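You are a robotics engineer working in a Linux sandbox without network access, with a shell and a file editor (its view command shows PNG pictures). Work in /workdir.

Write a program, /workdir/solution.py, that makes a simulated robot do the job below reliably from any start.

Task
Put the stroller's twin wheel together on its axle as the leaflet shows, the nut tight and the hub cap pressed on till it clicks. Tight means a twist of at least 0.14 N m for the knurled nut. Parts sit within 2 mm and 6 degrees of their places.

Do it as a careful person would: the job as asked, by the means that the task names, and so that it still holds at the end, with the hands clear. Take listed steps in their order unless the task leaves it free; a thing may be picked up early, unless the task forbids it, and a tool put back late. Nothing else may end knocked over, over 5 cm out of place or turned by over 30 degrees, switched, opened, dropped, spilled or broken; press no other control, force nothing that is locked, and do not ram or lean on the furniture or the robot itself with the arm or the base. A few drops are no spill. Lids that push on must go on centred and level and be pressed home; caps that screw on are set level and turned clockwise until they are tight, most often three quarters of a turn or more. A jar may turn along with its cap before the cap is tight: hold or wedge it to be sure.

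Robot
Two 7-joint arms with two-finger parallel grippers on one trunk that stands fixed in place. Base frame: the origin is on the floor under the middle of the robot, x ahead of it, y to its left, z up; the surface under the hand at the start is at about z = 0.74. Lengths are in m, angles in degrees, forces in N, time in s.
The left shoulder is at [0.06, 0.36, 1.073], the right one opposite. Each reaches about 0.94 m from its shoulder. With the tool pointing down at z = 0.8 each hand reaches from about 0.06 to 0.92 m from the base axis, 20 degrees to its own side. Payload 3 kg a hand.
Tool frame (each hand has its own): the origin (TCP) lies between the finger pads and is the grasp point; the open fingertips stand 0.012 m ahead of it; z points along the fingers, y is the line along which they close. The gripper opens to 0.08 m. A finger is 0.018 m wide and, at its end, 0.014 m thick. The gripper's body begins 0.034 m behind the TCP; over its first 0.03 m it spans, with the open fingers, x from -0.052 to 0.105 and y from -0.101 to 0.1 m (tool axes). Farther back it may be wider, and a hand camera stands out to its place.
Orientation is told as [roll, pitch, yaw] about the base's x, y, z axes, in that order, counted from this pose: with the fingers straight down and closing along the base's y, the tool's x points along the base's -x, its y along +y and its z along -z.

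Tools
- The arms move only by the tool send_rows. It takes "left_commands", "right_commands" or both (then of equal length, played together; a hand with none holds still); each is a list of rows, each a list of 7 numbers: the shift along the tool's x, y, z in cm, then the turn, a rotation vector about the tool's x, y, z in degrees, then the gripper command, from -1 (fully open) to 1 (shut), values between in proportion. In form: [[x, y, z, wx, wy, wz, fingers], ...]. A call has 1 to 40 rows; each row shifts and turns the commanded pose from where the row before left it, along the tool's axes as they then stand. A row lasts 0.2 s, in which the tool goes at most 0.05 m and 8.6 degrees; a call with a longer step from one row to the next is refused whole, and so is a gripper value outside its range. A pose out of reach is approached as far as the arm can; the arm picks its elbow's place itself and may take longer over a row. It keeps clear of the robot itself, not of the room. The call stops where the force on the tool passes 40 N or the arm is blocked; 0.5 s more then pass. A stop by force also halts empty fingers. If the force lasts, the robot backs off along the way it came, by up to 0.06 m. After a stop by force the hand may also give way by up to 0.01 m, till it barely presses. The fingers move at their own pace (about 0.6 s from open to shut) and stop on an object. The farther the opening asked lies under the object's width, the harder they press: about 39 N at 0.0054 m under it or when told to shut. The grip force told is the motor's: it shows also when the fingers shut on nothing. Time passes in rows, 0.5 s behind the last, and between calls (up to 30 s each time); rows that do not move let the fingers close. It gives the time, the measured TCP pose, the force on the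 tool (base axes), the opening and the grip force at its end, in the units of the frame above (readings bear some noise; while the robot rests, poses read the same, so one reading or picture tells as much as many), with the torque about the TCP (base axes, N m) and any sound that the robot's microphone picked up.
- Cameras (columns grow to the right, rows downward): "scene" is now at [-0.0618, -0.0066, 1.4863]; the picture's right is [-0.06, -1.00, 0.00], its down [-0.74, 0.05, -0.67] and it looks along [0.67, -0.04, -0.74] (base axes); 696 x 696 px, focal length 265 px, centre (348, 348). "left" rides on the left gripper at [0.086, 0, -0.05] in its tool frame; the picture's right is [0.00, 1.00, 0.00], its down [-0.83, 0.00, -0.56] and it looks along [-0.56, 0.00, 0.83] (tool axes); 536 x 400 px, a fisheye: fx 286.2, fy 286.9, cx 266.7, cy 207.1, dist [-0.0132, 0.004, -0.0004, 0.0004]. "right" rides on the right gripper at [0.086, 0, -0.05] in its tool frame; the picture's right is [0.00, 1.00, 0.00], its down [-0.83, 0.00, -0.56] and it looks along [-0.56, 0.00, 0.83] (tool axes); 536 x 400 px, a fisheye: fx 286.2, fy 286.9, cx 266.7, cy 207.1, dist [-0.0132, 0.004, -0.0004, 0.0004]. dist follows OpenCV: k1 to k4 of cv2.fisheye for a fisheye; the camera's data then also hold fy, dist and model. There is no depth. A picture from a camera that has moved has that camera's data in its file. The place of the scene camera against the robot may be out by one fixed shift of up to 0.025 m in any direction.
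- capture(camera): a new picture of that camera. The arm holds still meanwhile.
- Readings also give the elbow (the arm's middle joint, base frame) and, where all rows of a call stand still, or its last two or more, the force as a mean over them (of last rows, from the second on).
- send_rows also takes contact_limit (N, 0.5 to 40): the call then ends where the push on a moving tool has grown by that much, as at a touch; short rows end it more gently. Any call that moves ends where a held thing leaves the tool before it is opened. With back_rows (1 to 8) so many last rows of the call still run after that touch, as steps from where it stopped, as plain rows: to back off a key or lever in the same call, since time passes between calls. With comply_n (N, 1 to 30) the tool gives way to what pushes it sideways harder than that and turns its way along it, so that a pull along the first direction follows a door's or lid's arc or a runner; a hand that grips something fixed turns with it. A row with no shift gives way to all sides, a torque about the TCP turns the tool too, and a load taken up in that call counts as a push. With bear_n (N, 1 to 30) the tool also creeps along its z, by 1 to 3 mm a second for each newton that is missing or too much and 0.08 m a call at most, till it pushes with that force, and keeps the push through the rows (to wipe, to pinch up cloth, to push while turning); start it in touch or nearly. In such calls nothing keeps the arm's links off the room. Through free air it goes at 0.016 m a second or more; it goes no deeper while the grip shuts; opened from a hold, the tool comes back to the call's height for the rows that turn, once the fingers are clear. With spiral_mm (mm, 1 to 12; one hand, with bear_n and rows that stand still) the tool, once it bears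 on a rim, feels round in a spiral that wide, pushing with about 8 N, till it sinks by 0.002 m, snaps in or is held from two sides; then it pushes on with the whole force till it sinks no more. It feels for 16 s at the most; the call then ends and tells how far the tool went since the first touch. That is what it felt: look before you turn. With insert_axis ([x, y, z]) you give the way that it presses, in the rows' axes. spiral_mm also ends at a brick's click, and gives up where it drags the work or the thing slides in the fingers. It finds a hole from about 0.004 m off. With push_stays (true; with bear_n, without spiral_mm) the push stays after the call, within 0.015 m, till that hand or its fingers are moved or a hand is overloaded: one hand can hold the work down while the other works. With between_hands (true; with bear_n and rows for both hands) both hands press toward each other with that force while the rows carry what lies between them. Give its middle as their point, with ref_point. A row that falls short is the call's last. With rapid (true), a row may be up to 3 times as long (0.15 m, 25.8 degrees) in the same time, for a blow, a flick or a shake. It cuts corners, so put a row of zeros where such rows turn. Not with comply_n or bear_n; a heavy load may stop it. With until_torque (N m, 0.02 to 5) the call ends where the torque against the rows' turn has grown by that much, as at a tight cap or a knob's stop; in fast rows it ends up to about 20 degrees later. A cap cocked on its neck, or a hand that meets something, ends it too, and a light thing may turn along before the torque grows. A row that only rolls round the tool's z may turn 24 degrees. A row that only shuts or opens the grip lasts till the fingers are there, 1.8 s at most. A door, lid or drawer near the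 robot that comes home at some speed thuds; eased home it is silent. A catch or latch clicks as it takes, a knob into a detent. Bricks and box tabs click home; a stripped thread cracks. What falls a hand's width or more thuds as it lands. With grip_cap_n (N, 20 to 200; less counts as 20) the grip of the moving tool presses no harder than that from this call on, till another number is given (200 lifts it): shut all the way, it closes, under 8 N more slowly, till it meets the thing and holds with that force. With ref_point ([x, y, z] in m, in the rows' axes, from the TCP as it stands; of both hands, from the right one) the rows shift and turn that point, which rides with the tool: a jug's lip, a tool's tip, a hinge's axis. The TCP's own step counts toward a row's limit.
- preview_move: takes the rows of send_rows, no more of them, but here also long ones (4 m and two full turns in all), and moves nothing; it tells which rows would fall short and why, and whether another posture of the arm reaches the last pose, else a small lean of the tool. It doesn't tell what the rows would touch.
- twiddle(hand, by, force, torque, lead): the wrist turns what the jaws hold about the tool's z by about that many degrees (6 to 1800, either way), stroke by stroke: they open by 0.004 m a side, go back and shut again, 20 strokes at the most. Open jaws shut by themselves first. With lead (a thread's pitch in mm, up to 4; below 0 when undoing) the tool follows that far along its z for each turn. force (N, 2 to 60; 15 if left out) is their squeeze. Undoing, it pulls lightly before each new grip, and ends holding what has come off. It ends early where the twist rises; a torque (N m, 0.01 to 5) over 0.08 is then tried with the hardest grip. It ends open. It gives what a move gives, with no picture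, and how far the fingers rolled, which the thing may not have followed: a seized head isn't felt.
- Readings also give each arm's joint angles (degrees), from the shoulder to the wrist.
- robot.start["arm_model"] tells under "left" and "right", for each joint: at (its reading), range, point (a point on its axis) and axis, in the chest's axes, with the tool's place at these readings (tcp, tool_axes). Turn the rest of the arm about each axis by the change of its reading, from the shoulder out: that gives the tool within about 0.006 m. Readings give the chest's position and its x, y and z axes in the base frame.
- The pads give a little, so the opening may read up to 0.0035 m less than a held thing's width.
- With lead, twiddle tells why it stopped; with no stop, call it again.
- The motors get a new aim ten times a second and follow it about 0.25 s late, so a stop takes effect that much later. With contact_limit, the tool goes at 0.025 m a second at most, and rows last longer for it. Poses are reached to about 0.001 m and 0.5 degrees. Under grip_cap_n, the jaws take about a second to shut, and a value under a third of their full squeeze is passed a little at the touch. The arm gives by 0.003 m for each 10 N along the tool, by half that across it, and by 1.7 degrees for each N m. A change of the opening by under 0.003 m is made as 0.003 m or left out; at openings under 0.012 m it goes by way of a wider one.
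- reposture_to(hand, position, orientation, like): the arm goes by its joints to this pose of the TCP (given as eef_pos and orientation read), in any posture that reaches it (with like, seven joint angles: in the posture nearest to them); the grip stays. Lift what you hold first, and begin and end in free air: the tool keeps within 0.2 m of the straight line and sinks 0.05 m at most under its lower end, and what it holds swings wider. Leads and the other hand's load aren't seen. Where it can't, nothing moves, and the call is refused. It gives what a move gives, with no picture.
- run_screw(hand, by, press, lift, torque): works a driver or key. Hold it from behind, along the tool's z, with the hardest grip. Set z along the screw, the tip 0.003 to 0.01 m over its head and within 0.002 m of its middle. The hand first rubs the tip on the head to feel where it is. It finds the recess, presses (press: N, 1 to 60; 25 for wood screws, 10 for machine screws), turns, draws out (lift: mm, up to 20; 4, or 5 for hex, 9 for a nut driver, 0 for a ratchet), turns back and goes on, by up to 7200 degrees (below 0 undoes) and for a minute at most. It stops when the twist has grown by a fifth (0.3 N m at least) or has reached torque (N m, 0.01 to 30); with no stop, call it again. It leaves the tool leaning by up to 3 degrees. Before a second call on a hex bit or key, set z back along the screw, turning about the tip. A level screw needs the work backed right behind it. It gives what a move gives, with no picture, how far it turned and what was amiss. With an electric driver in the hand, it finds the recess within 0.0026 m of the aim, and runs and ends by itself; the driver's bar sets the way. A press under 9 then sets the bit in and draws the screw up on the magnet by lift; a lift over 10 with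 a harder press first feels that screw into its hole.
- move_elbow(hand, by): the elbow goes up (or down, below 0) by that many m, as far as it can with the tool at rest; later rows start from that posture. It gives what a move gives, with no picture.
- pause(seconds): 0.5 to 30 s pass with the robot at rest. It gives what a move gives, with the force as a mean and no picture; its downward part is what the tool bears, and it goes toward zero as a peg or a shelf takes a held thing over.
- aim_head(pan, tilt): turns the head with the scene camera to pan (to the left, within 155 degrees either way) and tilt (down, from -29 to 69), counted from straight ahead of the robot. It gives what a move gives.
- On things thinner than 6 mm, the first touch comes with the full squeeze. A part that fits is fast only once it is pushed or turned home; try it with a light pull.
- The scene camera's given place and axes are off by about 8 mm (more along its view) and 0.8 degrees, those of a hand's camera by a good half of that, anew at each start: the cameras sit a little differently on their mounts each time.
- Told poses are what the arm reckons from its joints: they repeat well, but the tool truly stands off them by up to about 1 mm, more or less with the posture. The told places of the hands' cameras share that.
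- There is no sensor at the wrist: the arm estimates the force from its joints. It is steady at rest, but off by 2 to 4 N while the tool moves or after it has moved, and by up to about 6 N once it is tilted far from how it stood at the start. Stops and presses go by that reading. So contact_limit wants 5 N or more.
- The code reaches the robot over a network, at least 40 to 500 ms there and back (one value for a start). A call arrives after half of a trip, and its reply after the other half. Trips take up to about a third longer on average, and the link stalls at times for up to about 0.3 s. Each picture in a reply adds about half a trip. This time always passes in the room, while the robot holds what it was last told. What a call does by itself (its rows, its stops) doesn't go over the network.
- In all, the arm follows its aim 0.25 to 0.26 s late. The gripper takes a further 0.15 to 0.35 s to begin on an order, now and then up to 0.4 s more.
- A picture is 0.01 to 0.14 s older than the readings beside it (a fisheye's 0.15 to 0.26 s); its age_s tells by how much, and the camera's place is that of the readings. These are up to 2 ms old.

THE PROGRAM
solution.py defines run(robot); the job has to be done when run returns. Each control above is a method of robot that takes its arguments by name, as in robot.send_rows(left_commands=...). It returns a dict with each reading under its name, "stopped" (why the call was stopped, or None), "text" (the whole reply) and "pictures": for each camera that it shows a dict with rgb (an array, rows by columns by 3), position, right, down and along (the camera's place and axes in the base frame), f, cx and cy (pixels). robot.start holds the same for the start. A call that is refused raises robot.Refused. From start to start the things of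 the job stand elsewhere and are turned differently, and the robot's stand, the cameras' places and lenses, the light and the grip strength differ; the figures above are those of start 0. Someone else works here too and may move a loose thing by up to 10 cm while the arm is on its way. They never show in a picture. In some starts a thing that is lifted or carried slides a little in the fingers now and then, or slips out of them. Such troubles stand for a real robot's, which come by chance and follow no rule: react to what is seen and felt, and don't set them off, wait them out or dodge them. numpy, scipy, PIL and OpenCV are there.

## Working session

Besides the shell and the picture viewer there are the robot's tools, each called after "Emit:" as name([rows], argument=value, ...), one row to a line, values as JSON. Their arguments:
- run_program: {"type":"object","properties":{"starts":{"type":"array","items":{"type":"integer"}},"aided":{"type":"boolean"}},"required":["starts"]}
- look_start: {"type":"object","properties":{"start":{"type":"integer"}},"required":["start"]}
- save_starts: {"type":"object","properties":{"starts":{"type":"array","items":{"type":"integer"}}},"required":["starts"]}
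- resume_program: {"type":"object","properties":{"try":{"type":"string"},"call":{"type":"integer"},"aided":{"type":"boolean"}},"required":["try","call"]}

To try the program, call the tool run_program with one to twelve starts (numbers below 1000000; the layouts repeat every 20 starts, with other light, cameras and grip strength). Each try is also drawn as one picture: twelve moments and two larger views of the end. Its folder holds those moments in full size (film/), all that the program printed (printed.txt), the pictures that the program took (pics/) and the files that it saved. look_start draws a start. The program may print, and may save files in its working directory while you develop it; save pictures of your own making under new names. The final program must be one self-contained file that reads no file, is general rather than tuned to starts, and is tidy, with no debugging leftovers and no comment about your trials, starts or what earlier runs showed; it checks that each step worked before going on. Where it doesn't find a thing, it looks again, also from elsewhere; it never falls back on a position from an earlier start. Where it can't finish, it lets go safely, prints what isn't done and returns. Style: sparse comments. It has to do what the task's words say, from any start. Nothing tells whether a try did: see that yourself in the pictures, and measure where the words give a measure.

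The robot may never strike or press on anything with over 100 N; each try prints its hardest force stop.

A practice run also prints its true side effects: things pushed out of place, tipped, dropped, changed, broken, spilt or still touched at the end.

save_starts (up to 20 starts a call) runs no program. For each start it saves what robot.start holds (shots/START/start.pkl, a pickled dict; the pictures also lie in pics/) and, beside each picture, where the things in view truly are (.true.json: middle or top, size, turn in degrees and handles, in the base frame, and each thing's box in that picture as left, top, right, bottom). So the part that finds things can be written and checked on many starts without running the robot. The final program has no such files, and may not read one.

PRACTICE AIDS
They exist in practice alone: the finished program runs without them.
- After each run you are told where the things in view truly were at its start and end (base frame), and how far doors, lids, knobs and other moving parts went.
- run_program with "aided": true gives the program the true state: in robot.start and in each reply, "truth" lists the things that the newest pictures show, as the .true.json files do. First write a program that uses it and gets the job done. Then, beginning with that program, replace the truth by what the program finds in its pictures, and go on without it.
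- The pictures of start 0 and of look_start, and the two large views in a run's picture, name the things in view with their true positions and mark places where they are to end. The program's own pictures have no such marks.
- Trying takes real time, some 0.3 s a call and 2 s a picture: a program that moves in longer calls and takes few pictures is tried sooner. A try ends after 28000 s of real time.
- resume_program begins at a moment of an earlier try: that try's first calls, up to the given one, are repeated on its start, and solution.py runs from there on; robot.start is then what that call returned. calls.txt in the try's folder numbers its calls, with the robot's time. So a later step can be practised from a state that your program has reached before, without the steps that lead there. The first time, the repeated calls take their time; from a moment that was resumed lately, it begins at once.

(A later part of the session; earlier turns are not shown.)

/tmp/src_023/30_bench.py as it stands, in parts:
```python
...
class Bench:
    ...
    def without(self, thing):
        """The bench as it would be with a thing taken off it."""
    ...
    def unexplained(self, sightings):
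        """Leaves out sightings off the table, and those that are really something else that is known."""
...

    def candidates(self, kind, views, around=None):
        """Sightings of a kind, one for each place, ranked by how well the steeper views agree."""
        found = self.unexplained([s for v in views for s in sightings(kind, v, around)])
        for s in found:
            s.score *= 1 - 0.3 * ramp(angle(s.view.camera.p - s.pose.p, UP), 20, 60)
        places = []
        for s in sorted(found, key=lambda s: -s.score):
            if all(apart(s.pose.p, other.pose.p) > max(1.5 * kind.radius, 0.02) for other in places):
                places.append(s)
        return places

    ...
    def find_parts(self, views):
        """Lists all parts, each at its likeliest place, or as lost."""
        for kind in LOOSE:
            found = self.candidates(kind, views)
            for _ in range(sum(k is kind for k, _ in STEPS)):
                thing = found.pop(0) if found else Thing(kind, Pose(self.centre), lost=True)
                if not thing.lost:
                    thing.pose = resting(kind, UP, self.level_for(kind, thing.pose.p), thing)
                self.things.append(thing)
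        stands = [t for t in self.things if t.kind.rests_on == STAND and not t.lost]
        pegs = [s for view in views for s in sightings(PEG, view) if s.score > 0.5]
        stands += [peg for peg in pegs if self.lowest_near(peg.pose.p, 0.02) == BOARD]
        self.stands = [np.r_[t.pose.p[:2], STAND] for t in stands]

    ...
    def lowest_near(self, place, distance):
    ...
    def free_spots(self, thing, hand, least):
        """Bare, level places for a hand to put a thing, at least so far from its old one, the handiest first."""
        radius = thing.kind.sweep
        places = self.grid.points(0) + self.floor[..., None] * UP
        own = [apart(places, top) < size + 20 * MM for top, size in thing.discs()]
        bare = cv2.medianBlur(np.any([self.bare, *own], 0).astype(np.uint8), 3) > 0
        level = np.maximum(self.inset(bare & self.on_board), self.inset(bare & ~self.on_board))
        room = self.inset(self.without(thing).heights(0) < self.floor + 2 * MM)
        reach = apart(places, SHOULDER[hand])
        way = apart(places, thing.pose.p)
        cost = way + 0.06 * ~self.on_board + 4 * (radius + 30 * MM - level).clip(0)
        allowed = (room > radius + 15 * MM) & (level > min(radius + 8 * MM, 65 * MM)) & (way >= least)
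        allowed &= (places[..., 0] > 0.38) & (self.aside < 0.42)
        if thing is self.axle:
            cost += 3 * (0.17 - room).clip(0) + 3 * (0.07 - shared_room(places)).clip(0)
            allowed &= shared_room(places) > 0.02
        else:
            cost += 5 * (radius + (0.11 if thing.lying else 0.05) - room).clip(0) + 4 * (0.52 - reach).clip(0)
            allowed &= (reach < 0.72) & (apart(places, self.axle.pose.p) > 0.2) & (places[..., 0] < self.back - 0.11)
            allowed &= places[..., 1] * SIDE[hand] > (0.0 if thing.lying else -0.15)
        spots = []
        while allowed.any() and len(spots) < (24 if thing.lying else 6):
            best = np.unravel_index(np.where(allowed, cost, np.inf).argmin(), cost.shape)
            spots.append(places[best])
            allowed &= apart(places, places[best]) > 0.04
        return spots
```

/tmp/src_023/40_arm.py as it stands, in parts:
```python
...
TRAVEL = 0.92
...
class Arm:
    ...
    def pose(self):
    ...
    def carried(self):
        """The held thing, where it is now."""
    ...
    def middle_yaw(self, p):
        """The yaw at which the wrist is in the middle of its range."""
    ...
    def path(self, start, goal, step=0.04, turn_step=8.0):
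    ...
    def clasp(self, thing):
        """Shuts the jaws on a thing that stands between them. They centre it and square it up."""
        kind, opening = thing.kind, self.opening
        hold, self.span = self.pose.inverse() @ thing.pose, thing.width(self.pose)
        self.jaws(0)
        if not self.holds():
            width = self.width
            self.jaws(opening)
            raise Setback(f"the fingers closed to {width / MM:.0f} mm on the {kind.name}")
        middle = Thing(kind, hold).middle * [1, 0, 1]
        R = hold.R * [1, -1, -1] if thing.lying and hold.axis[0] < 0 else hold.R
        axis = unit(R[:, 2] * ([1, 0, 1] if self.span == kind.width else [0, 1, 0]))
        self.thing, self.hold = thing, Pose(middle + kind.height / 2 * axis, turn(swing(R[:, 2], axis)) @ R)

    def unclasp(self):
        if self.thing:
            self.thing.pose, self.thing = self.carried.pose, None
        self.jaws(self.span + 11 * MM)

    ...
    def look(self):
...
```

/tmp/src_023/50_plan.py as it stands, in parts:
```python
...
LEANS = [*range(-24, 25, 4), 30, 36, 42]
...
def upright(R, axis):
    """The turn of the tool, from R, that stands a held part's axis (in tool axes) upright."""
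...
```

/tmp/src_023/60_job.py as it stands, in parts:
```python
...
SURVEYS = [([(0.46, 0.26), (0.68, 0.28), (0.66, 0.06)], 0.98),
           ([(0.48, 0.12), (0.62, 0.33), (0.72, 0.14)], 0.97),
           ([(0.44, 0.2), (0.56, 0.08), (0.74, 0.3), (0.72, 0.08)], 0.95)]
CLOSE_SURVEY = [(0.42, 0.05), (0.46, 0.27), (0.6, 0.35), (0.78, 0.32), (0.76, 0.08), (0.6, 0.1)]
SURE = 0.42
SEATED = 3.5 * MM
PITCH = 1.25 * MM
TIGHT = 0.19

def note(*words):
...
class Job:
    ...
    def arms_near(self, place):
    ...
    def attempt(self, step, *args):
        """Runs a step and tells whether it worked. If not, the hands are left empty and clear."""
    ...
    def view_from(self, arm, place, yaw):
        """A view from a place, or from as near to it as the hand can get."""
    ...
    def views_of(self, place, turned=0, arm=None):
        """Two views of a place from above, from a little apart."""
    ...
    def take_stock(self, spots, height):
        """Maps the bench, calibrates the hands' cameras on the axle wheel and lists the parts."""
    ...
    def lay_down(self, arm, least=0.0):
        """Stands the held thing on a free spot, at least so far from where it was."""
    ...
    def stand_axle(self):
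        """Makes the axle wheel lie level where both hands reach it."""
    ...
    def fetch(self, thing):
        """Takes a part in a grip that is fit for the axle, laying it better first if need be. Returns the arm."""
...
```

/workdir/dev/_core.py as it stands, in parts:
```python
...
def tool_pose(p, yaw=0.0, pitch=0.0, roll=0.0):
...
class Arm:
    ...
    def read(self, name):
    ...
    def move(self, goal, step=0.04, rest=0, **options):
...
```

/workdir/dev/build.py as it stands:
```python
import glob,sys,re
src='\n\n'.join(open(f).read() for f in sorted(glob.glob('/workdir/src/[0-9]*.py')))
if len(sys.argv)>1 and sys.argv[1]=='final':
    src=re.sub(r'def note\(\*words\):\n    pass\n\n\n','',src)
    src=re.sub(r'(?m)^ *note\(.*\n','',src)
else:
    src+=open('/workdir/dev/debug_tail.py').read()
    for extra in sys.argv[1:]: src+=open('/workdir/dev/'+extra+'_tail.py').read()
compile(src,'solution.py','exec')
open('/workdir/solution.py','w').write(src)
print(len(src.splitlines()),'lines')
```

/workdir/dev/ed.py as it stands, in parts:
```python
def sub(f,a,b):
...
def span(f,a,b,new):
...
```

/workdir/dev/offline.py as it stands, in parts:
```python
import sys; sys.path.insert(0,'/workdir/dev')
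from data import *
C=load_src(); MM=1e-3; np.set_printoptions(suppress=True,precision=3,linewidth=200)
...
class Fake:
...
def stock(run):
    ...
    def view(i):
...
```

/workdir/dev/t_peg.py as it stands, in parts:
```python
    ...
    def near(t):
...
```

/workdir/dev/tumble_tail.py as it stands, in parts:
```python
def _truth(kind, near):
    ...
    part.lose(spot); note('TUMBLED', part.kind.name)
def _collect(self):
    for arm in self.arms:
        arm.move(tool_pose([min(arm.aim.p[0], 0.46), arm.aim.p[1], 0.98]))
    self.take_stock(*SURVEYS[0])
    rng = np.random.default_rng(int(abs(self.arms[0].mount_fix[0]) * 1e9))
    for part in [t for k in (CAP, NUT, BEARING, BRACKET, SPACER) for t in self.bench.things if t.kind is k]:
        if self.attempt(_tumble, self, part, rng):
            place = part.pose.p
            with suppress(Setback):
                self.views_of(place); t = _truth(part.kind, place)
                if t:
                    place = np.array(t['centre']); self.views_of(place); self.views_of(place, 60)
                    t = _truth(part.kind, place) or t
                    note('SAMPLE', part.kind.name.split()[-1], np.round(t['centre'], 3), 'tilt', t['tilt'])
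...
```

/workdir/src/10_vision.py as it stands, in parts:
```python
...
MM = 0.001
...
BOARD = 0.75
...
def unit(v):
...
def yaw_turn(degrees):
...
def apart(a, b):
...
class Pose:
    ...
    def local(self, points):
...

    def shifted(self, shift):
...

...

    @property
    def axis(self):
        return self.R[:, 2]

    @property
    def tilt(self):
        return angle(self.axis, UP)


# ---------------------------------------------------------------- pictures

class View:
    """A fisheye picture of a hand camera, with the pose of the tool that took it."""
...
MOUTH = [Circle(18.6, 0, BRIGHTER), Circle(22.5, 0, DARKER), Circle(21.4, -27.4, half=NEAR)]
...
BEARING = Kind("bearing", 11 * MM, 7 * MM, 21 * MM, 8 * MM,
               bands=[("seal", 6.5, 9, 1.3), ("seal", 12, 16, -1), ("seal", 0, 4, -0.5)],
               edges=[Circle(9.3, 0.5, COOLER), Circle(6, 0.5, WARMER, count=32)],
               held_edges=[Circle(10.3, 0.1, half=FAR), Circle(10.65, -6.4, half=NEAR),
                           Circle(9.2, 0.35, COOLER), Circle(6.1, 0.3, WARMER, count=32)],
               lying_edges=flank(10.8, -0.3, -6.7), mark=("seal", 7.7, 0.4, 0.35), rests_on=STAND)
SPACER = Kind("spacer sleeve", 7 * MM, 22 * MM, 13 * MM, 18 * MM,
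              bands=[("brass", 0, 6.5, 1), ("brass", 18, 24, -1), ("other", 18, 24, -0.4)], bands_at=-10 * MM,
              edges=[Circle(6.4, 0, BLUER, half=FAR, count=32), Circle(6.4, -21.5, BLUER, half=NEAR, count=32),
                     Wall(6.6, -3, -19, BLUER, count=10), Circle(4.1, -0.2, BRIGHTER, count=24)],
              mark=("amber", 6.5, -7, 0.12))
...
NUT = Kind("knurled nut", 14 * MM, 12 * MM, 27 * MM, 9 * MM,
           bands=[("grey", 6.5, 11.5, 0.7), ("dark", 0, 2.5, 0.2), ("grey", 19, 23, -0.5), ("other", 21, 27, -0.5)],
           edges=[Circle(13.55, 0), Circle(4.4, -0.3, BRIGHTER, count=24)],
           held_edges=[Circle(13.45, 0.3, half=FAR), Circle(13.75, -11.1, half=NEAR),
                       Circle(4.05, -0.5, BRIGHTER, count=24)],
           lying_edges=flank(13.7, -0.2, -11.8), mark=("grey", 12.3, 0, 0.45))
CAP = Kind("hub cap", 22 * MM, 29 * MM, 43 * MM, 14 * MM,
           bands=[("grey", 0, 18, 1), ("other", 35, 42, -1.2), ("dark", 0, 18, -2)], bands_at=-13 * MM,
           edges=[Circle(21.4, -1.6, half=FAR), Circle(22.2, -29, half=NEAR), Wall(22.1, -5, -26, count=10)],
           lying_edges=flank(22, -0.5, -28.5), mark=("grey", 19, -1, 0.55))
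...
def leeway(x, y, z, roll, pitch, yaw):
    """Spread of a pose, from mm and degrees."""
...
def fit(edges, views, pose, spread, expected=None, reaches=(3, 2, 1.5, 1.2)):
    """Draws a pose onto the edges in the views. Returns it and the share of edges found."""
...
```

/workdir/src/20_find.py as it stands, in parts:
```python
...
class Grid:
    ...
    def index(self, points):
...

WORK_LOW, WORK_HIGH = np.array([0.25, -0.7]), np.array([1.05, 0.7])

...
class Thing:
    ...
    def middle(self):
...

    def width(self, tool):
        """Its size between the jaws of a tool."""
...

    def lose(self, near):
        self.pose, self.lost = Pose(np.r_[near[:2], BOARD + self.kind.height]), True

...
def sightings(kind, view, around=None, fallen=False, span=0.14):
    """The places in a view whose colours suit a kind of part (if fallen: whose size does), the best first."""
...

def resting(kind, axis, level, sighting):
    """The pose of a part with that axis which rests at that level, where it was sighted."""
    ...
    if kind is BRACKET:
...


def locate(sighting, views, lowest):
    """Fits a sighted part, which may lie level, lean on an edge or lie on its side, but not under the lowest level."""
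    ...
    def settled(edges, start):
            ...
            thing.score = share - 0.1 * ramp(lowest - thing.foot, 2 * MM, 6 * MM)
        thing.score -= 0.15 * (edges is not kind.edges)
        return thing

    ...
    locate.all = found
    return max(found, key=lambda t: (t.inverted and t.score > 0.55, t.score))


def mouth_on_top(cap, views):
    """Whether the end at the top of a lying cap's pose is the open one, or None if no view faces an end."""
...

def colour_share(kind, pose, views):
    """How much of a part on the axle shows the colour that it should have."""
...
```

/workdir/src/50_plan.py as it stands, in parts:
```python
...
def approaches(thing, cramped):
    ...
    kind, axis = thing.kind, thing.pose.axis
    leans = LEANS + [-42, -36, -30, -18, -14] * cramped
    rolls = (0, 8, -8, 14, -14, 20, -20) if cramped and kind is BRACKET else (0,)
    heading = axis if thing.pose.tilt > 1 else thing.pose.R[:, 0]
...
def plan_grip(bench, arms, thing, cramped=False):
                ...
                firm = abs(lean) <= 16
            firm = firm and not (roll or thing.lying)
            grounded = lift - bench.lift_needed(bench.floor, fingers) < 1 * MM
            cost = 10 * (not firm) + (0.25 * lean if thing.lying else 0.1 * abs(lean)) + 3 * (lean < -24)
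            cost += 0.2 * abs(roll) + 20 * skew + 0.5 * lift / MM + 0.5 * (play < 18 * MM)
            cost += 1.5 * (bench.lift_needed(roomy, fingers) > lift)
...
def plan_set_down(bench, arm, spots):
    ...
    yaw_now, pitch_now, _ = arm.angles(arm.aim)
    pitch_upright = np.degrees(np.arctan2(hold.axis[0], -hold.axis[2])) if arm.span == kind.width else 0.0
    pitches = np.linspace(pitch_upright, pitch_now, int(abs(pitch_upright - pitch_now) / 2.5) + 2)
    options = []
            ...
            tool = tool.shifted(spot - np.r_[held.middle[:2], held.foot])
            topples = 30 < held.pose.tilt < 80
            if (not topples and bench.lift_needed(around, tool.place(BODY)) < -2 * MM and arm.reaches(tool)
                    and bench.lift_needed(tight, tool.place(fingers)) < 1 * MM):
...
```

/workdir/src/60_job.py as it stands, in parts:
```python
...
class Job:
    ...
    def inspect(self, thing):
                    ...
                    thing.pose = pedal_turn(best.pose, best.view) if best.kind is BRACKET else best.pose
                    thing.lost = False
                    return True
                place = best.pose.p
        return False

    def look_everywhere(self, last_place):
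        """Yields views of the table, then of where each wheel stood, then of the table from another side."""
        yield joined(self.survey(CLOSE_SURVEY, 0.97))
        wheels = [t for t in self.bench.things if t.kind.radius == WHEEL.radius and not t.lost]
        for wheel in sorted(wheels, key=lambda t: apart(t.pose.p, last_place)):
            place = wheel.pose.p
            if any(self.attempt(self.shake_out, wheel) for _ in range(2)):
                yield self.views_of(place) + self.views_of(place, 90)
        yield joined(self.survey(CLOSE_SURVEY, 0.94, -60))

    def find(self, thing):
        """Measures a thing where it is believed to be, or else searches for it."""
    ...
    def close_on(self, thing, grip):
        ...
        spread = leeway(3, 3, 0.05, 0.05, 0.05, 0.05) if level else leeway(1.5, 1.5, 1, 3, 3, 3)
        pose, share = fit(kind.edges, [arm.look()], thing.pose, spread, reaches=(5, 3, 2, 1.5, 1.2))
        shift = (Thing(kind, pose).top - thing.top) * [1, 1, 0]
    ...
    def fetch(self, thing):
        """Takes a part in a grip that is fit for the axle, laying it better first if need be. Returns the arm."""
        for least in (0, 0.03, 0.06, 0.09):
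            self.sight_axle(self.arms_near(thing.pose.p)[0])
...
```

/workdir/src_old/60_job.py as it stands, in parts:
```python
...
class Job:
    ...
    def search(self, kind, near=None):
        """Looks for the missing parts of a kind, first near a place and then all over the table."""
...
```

```bash
cd /workdir/dev; export OMP_NUM_THREADS=1; cat > /tmp/e3.py <<'E'
import sys; sys.path.insert(0,'/workdir/dev')
from ed import *
V='src/10_vision.py'; F='src/20_find.py'; B='src/30_bench.py'; A='src/40_arm.py'; P='src/50_plan.py'; J='src/60_job.py'
span(F,'def mouth_on_top(','def colour_share(','''def openness(end, view):
    """Above 0 where a view looks into the mouth at an end of the cap, below 0 where it shows a closed end."""
    facing = unit(end.local(view.camera.p))[2]
    share = fit(MOUTH[:1], [view], end, leeway(1, 1, 1, 2, 2, 2))[1]
    note("mouth", "facing %.2f share %.2f" % (facing, share))
    return max(facing - 0.12, 0) * (share - 0.5)


''')
sub(F,'''    def width(self, tool):''','''    @property
    def tumbled(self):
        return self.lying or self.inverted

    def upward(self, tool):
        """The way along its axis that is to point up, in the axes of a tool. Only the cap has a wrong way up."""
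        axis = self.pose.axis @ tool.R
        if self.lying and self.kind is not CAP:
            return min(axis, -axis, key=tilt_left)
        return -axis if self.inverted else axis

    def width(self, tool):''')
sub(F,'''WORK_LOW, WORK_HIGH =''','''def pitch_for(axis):
    """The tool's pitch at which an axis, given in the tool's axes, stands upright."""
    return np.degrees(np.arctan2(axis[0], -axis[2]))


def tilt_left(axis):
    """The tilt that such an axis keeps with the hand leant as far as the table allows."""
    return max(0, pitch_for(axis) - 46, -24 - pitch_for(axis))


WORK_LOW, WORK_HIGH =''')
sub(F,'''        self.pose, self.lost = Pose(np.r_[near[:2], BOARD + self.kind.height]), True''',
'''        self.pose, self.lost, self.inverted = Pose(np.r_[near[:2], BOARD + self.kind.height]), True, False''')
sub(A,'''        R = hold.R * [1, -1, -1] if thing.lying and hold.axis[0] < 0 else hold.R
''','''        R = hold.R if thing.upward(self.pose) @ hold.axis > 0 else hold.R * [1, -1, -1]
''')
sub(A,'''            self.thing.pose, self.thing = self.carried.pose, None
''','''            self.thing.pose, self.thing.inverted = self.carried.pose, False
            self.thing = None
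''')
sub(P,'''    leans = LEANS + [-42, -36, -30, -18, -14] * cramped
''','''    leans = LEANS + [-30] * (thing.tumbled and kind is CAP) + [-42, -36, -30, -18, -14] * cramped
''')
sub(P,'''            firm = firm and not (roll or thing.lying)
''','''            firm = firm and not (roll or thing.tumbled)
''')
sub(P,'''            cost = 10 * (not firm) + (0.25 * lean if thing.lying else 0.1 * abs(lean)) + 3 * (lean < -24)
            cost += 0.2''','''            cost = 0.25 * tilt_left(thing.upward(tool)) if thing.tumbled else 0.1 * abs(lean)
            cost += 10 * (not firm) + (1 if kind is CAP else 3) * (lean < -24)
            cost += 0.2''')
sub(P,'''    pitch_upright = np.degrees(np.arctan2(hold.axis[0], -hold.axis[2])) if arm.span == kind.width else 0.0
''','''    pitch_upright = np.clip(pitch_for(hold.axis), -60, 60) if arm.span == kind.width else 0.0
    steady = max(30, np.degrees(np.arctan2(kind.radius, kind.height / 2)) - 12)
''')
sub(P,'''            topples = 30 < held.pose.tilt < 80
''','''            topples = steady < held.pose.tilt < 80 or 114 < held.pose.tilt < 165
''')
sub(B,'''    def candidates(self, kind, views, around=None):
        """Sightings of a kind, one for each place, ranked by how well the steeper views agree."""
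        found = self.unexplained([s for v in views for s in sightings(kind, v, around)])
''','''    def candidates(self, kind, views, around=None, any_way=True):
        """Sightings of a kind, upright or lying any way, one for each place; steep views count for more."""
        ways = [False] + [True] * (any_way and kind in (BEARING, NUT, CAP))
        found = self.unexplained([s for v in views for fallen in ways for s in sightings(kind, v, around, fallen)])
''')
sub(B,'''            found = self.candidates(kind, views)
''','''            found = self.candidates(kind, views, any_way=False)
''')
sub(B,'''(0.11 if thing.lying else 0.05)''','''(0.11 if thing.tumbled else 0.05)''')
sub(B,'''(0.0 if thing.lying else -0.15)''','''(0.0 if thing.tumbled else -0.15)''')
sub(B,'''(24 if thing.lying else 6)''','''(24 if thing.tumbled else 6)''')
sub(J,'''                    thing.lost = False
                    return True
                place = best.pose.p
        return False
''','''                    thing.lost = False
                    thing.inverted = self.mouth_on_top(best) if best.kind is CAP and best.lying else best.inverted
                    return True
                place = best.pose.p
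        return False

    def mouth_on_top(self, cap):
        """Looks at both ends of a cap on its side. Tells whether the open one is where its pose has the top."""
        arm, (x, y, _) = self.arms_near(cap.middle)[0], cap.pose.axis
        yaw = arm.middle_yaw(cap.middle)
        yaw += (np.degrees(np.arctan2(-x, y)) - yaw + 90) % 180 - 90
        above = np.r_[cap.middle[:2], TRAVEL] + 0.04 * yaw_turn(yaw)[:, 0]
        top, bottom = (openness(end, self.view_from(arm, above + 0.11 * end.axis * [1, 1, 0], yaw))
                       for end in (cap.pose, cap.other_end))
        return top > bottom
''')
sub(J,'''fit(kind.edges, [arm.look()], thing.pose''','''fit(thing.edges, [arm.look()], thing.pose''')
sub(J,'''        for least in (0, 0.03, 0.06, 0.09):''','''        for least in (0, 0.03, 0, 0.06, 0.09):''')
E
python3 /tmp/e3.py; grep -n "locate.all" ../src/*.py
cat > t_up.py <<'E'
# every inspect in aided runs, replayed: does the new locate still call upright things upright?
from offline import *
import re
K={'cap':C.CAP,'nut':C.NUT,'beari':C.BEARING}
for run in sys.argv[1:]:
    job=stock(run)
    for l in open(f'/workdir/runs/{run}/log.txt'):
        m=re.search(r' p(\d+) inspect \[(cap|nut|beari) ([\d.,-]+) t(\d+) q([\d.]+)',l)
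        if not m: continue
        p=int(m.group(1)); k=K[m.group(2)]; c=np.array(eval(m.group(3))); vs=[job.view(p-1),job.view(p)]
        mine=min((t for t in job.bench.things if t.kind is k),key=lambda t:C.apart(t.pose.p,c))
        cands=job.bench.without(mine).candidates(k,vs,c)[:3]; out=[]
        for s in cands:
            t=C.locate(s,vs,job.bench.lowest_near(s.pose.p,k.sweep+0.015)); al=C.locate.all
            out.append('d%3.0f s%.2f t%.0f up%.2f ly%.2f inv%.2f'%(C.apart(t.middle,c)/MM,s.score,t.pose.tilt,max([x.score for x in al if not x.tumbled]+[0]),max([x.score for x in al if x.lying]+[0]),max([x.score for x in al if x.inverted]+[0])))
        print(run[9:].ljust(4),m.group(2).ljust(5),'was t%s q%s'%(m.group(4),m.group(5)),' | '.join(out))
E
ls ../runs | grep -E "02[12]_" | tr '\n' ' '
```

```text
../src/20_find.py:240:    locate.all = found
021_start10 021_start12 021_start15 021_start2 021_start3 021_start30 021_start4 021_start43 021_start63 021_start7 022_start200 022_start201 022_start205 022_start206 022_start208 022_start211 022_start213 022_start216 022_start217 022_start219 022_start3 022_start83 
```

```bash
cd /workdir/dev; export OMP_NUM_THREADS=1; python3 t_up.py 021_start{10,12,15,2,3,30,4,43,63,7} 022_start200 > /tmp/u1.txt 2>&1 & python3 t_up.py 022_start{201,205,206,208,211,213,216,217,219,3,83} > /tmp/u2.txt 2>&1; wait; cat /tmp/u1.txt /tmp/u2.txt | grep -E "cap|\||Error" | cut -c1-170; cat /tmp/u[12].txt | grep -v cap | grep -o "up[0-9.]* ly[0-9.]*" | sed 's/up//;s/ly//' | awk '{print $1-$2}' | sort -n | head -5
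```

```text
10   cap   was t0 q0.94 d  0 s0.98 t0 up0.94 ly0.11 inv0.19
12   beari was t0 q0.92 d  0 s0.82 t0 up0.92 ly0.40 inv0.00 | d148 s0.26 t90 up0.03 ly0.05 inv0.00 | d 91 s0.26 t78 up0.12 ly0.30 inv0.00
12   cap   was t0 q0.97 d  1 s0.98 t0 up0.97 ly0.14 inv0.19
15   nut   was t0 q0.97 d  0 s0.84 t0 up0.97 ly0.33 inv0.00 | d105 s0.23 t45 up0.37 ly0.21 inv0.00 | d138 s0.22 t46 up0.29 ly0.21 inv0.00
15   cap   was t0 q0.91 d  0 s0.99 t0 up0.91 ly0.07 inv0.10
2    nut   was t0 q0.98 d  0 s0.84 t0 up0.98 ly0.21 inv0.00 | d 82 s0.30 t0 up0.10 ly0.01 inv0.00
2    cap   was t0 q0.93 d  0 s0.97 t0 up0.93 ly0.25 inv0.18
30   beari was t0 q0.98 d  0 s0.87 t0 up0.98 ly0.33 inv0.00 | d 94 s0.27 t81 up0.10 ly0.38 inv0.00
30   cap   was t0 q0.94 d  0 s0.97 t0 up0.94 ly0.14 inv0.19
4    cap   was t0 q0.96 d  0 s0.95 t0 up0.96 ly0.23 inv0.17
43   cap   was t0 q0.97 d  0 s0.99 t0 up0.97 ly0.15 inv0.12
63   nut   was t34 q0.83 d  0 s0.81 t34 up0.83 ly0.17 inv0.00 | d 70 s0.39 t76 up0.35 ly0.44 inv0.00 | d131 s0.23 t24 up0.42 ly0.26 inv0.00
63   cap   was t0 q0.99 d  1 s0.99 t0 up0.99 ly0.16 inv0.12
7    nut   was t0 q0.99 d  1 s0.80 t0 up0.99 ly0.21 inv0.00 | d 60 s0.29 t53 up0.31 ly0.21 inv0.00 | d 84 s0.25 t42 up0.33 ly0.24 inv0.00
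7    cap   was t0 q0.99 d  0 s1.00 t0 up0.99 ly0.07 inv0.11
200  beari was t0 q0.99 d  0 s0.92 t0 up0.99 ly0.43 inv0.00 | d131 s0.45 t68 up0.09 ly0.27 inv0.00
200  cap   was t0 q0.96 d  0 s0.98 t0 up0.96 ly0.07 inv0.17
201  beari was t0 q0.97 d  0 s0.80 t0 up0.97 ly0.44 inv0.00 | d 97 s0.24 t80 up0.11 ly0.27 inv0.00
201  beari was t0 q0.96 d  0 s0.89 t0 up0.96 ly0.41 inv0.00 | d 70 s0.33 t90 up0.14 ly0.16 inv0.00
201  beari was t0 q0.92 d  0 s0.84 t0 up0.92 ly0.37 inv0.00 | d 82 s0.28 t90 up0.16 ly0.19 inv0.00
201  nut   was t0 q0.93 d  0 s0.85 t0 up0.93 ly0.16 inv0.00 | d 67 s0.30 t50 up0.19 ly0.17 inv0.00 | d 61 s0.24 t108 up0.26 ly0.33 inv0.00
201  nut   was t0 q0.96 d  0 s0.87 t0 up0.96 ly0.17 inv0.00 | d 89 s0.25 t42 up0.23 ly0.19 inv0.00
201  cap   was t20 q0.98 d  1 s0.94 t20 up0.98 ly0.17 inv0.16
205  cap   was t12 q0.95 d  1 s0.95 t15 up0.99 ly0.22 inv0.21
206  nut   was t0 q0.89 d  0 s0.85 t0 up0.89 ly0.29 inv0.00 | d135 s0.29 t82 up0.19 ly0.30 inv0.00 | d 85 s0.26 t51 up0.56 ly0.15 inv0.00
206  beari was t0 q0.93 d  0 s0.84 t0 up0.93 ly0.45 inv0.00 | d 95 s0.27 t81 up0.11 ly0.30 inv0.00 | d169 s0.22 t80 up0.11 ly0.37 inv0.00
206  nut   was t0 q0.92 d  1 s0.85 t0 up0.92 ly0.15 inv0.00 | d 53 s0.25 t0 up0.06 ly0.00 inv0.00 | d113 s0.21 t44 up0.35 ly0.17 inv0.00
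206  cap   was t0 q0.91 d  0 s1.00 t0 up0.91 ly0.12 inv0.10
208  cap   was t0 q0.86 d  0 s0.95 t0 up0.86 ly0.11 inv0.18 | d 85 s0.24 t0 up0.18 ly0.14 inv0.00
211  beari was t0 q0.99 d  0 s0.86 t0 up0.99 ly0.45 inv0.00 | d 91 s0.32 t90 up0.12 ly0.29 inv0.00 | d157 s0.30 t0 up0.03 ly0.00 inv0.00
211  cap   was t0 q0.92 d  1 s0.96 t0 up0.92 ly0.11 inv0.11
213  beari was t0 q0.96 d  0 s0.89 t0 up0.96 ly0.38 inv0.00 | d152 s0.31 t90 up0.03 ly0.04 inv0.00 | d 86 s0.26 t82 up0.13 ly0.31 inv0.00
213  beari was t0 q1.00 d  0 s0.97 t0 up1.00 ly0.43 inv0.00 | d113 s0.26 t80 up0.17 ly0.35 inv0.00 | d161 s0.22 t81 up0.20 ly0.24 inv0.00
213  beari was t0 q0.97 d  0 s1.03 t0 up0.97 ly0.30 inv0.00 | d170 s0.29 t90 up0.20 ly0.23 inv0.00 | d140 s0.24 t72 up0.13 ly0.33 inv0.00
213  cap   was t0 q0.96 d  0 s1.00 t0 up0.96 ly0.05 inv0.10
216  beari was t0 q0.96 d  0 s0.79 t0 up0.96 ly0.46 inv0.00 | d101 s0.30 t81 up0.13 ly0.30 inv0.00 | d138 s0.28 t0 up0.03 ly0.01 inv0.00
216  cap   was t0 q0.97 d  0 s0.96 t0 up0.97 ly0.10 inv0.16
217  nut   was t0 q0.89 d  0 s0.73 t0 up0.89 ly0.19 inv0.00 | d 64 s0.29 t0 up0.11 ly0.03 inv0.00
217  nut   was t0 q0.90 d  0 s0.75 t0 up0.90 ly0.18 inv0.00 | d 59 s0.30 t0 up0.11 ly0.06 inv0.00
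217  cap   was t0 q0.94 d  0 s0.95 t0 up0.94 ly0.15 inv0.20
219  beari was t0 q0.98 d  0 s0.87 t0 up0.98 ly0.49 inv0.00 | d 91 s0.26 t82 up0.12 ly0.32 inv0.00
219  cap   was t18 q0.96 d  0 s0.96 t18 up0.97 ly0.15 inv0.17
3    beari was t0 q0.96 d  1 s0.93 t0 up0.96 ly0.43 inv0.00 | d148 s0.29 t0 up0.03 ly0.00 inv0.00 | d 89 s0.28 t80 up0.12 ly0.29 inv0.00
3    cap   was t0 q0.94 d  0 s0.99 t0 up0.94 ly0.11 inv0.12
83   beari was t0 q0.95 d  0 s0.87 t0 up0.95 ly0.39 inv0.00 | d 96 s0.25 t78 up0.12 ly0.36 inv0.00 | d141 s0.24 t0 up0.03 ly0.02 inv0.00
83   cap   was t0 q0.94 d  0 s0.99 t0 up0.94 ly0.04 inv0.10
-0.28
-0.26
-0.24
-0.2
-0.2
```

```bash
cd /workdir/dev; export OMP_NUM_THREADS=1; cat > /tmp/e4.py <<'E'
import sys; sys.path.insert(0,'/workdir/dev')
from ed import *
F='src/20_find.py'
sub(F,'''        thing.score -= 0.15 * (edges is not kind.edges)
''','''        thing.score -= 0.2 * (kind is not SPACER and (thing.inverted or thing.pose.tilt > 40))
''')
sub(F,'''    locate.all = found
''','')
sub(F,'''t.score > 0.55, t.score''','''t.score > SURE, t.score''')
sub(F,'''def resting(''','''SURE = 0.42


def resting(''')
sub('src/60_job.py','''SURE = 0.42
''','')
E
python3 /tmp/e4.py
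python3 - <<'E'
s=open('/workdir/dev/tumble_tail.py').read()
s=s[:s.index('def _collect')]+'''def _fetch(self, part):
    arm = self.fetch(part); arm.look()
    t = _truth(part.kind, arm.carried.middle); note('FETCHED', arm.carried)
    print('->', t and int(t['tilt']), end='; ')
    self.lay_down(arm)
def _collect(self):
    for arm in self.arms:
        arm.move(tool_pose([min(arm.aim.p[0], 0.46), arm.aim.p[1], 0.98]))
    self.take_stock(*SURVEYS[0]); self.stand_axle()
    rng = np.random.default_rng(int(abs(self.arms[0].mount_fix[0]) * 1e9))
    for kind, n in ((CAP, 2), (NUT, 2), (BEARING, 3), (SPACER, 1)):
        part = [t for t in self.bench.things if t.kind is kind][0]
        for _ in range(n):
            if self.attempt(_tumble, self, part, rng):
                self.views_of(part.pose.p); t = _truth(kind, part.pose.p)
                note('SAMPLE', kind.name, t); print(kind.name.split()[-1], t and int(t['tilt']), end=' ')
                if not t or 20 < t['tilt'] < (181 if kind is CAP else 160):
                    if not any(self.attempt(_fetch, self, part) for _ in range(3)): print('FAILED', end='; '); break
                else: print(end='; ')
Job.work = _collect
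'''
open('/workdir/dev/recover_tail.py','w').write(s)
E
cd /workdir; python3 dev/build.py recover
```

```text
1944 lines
```

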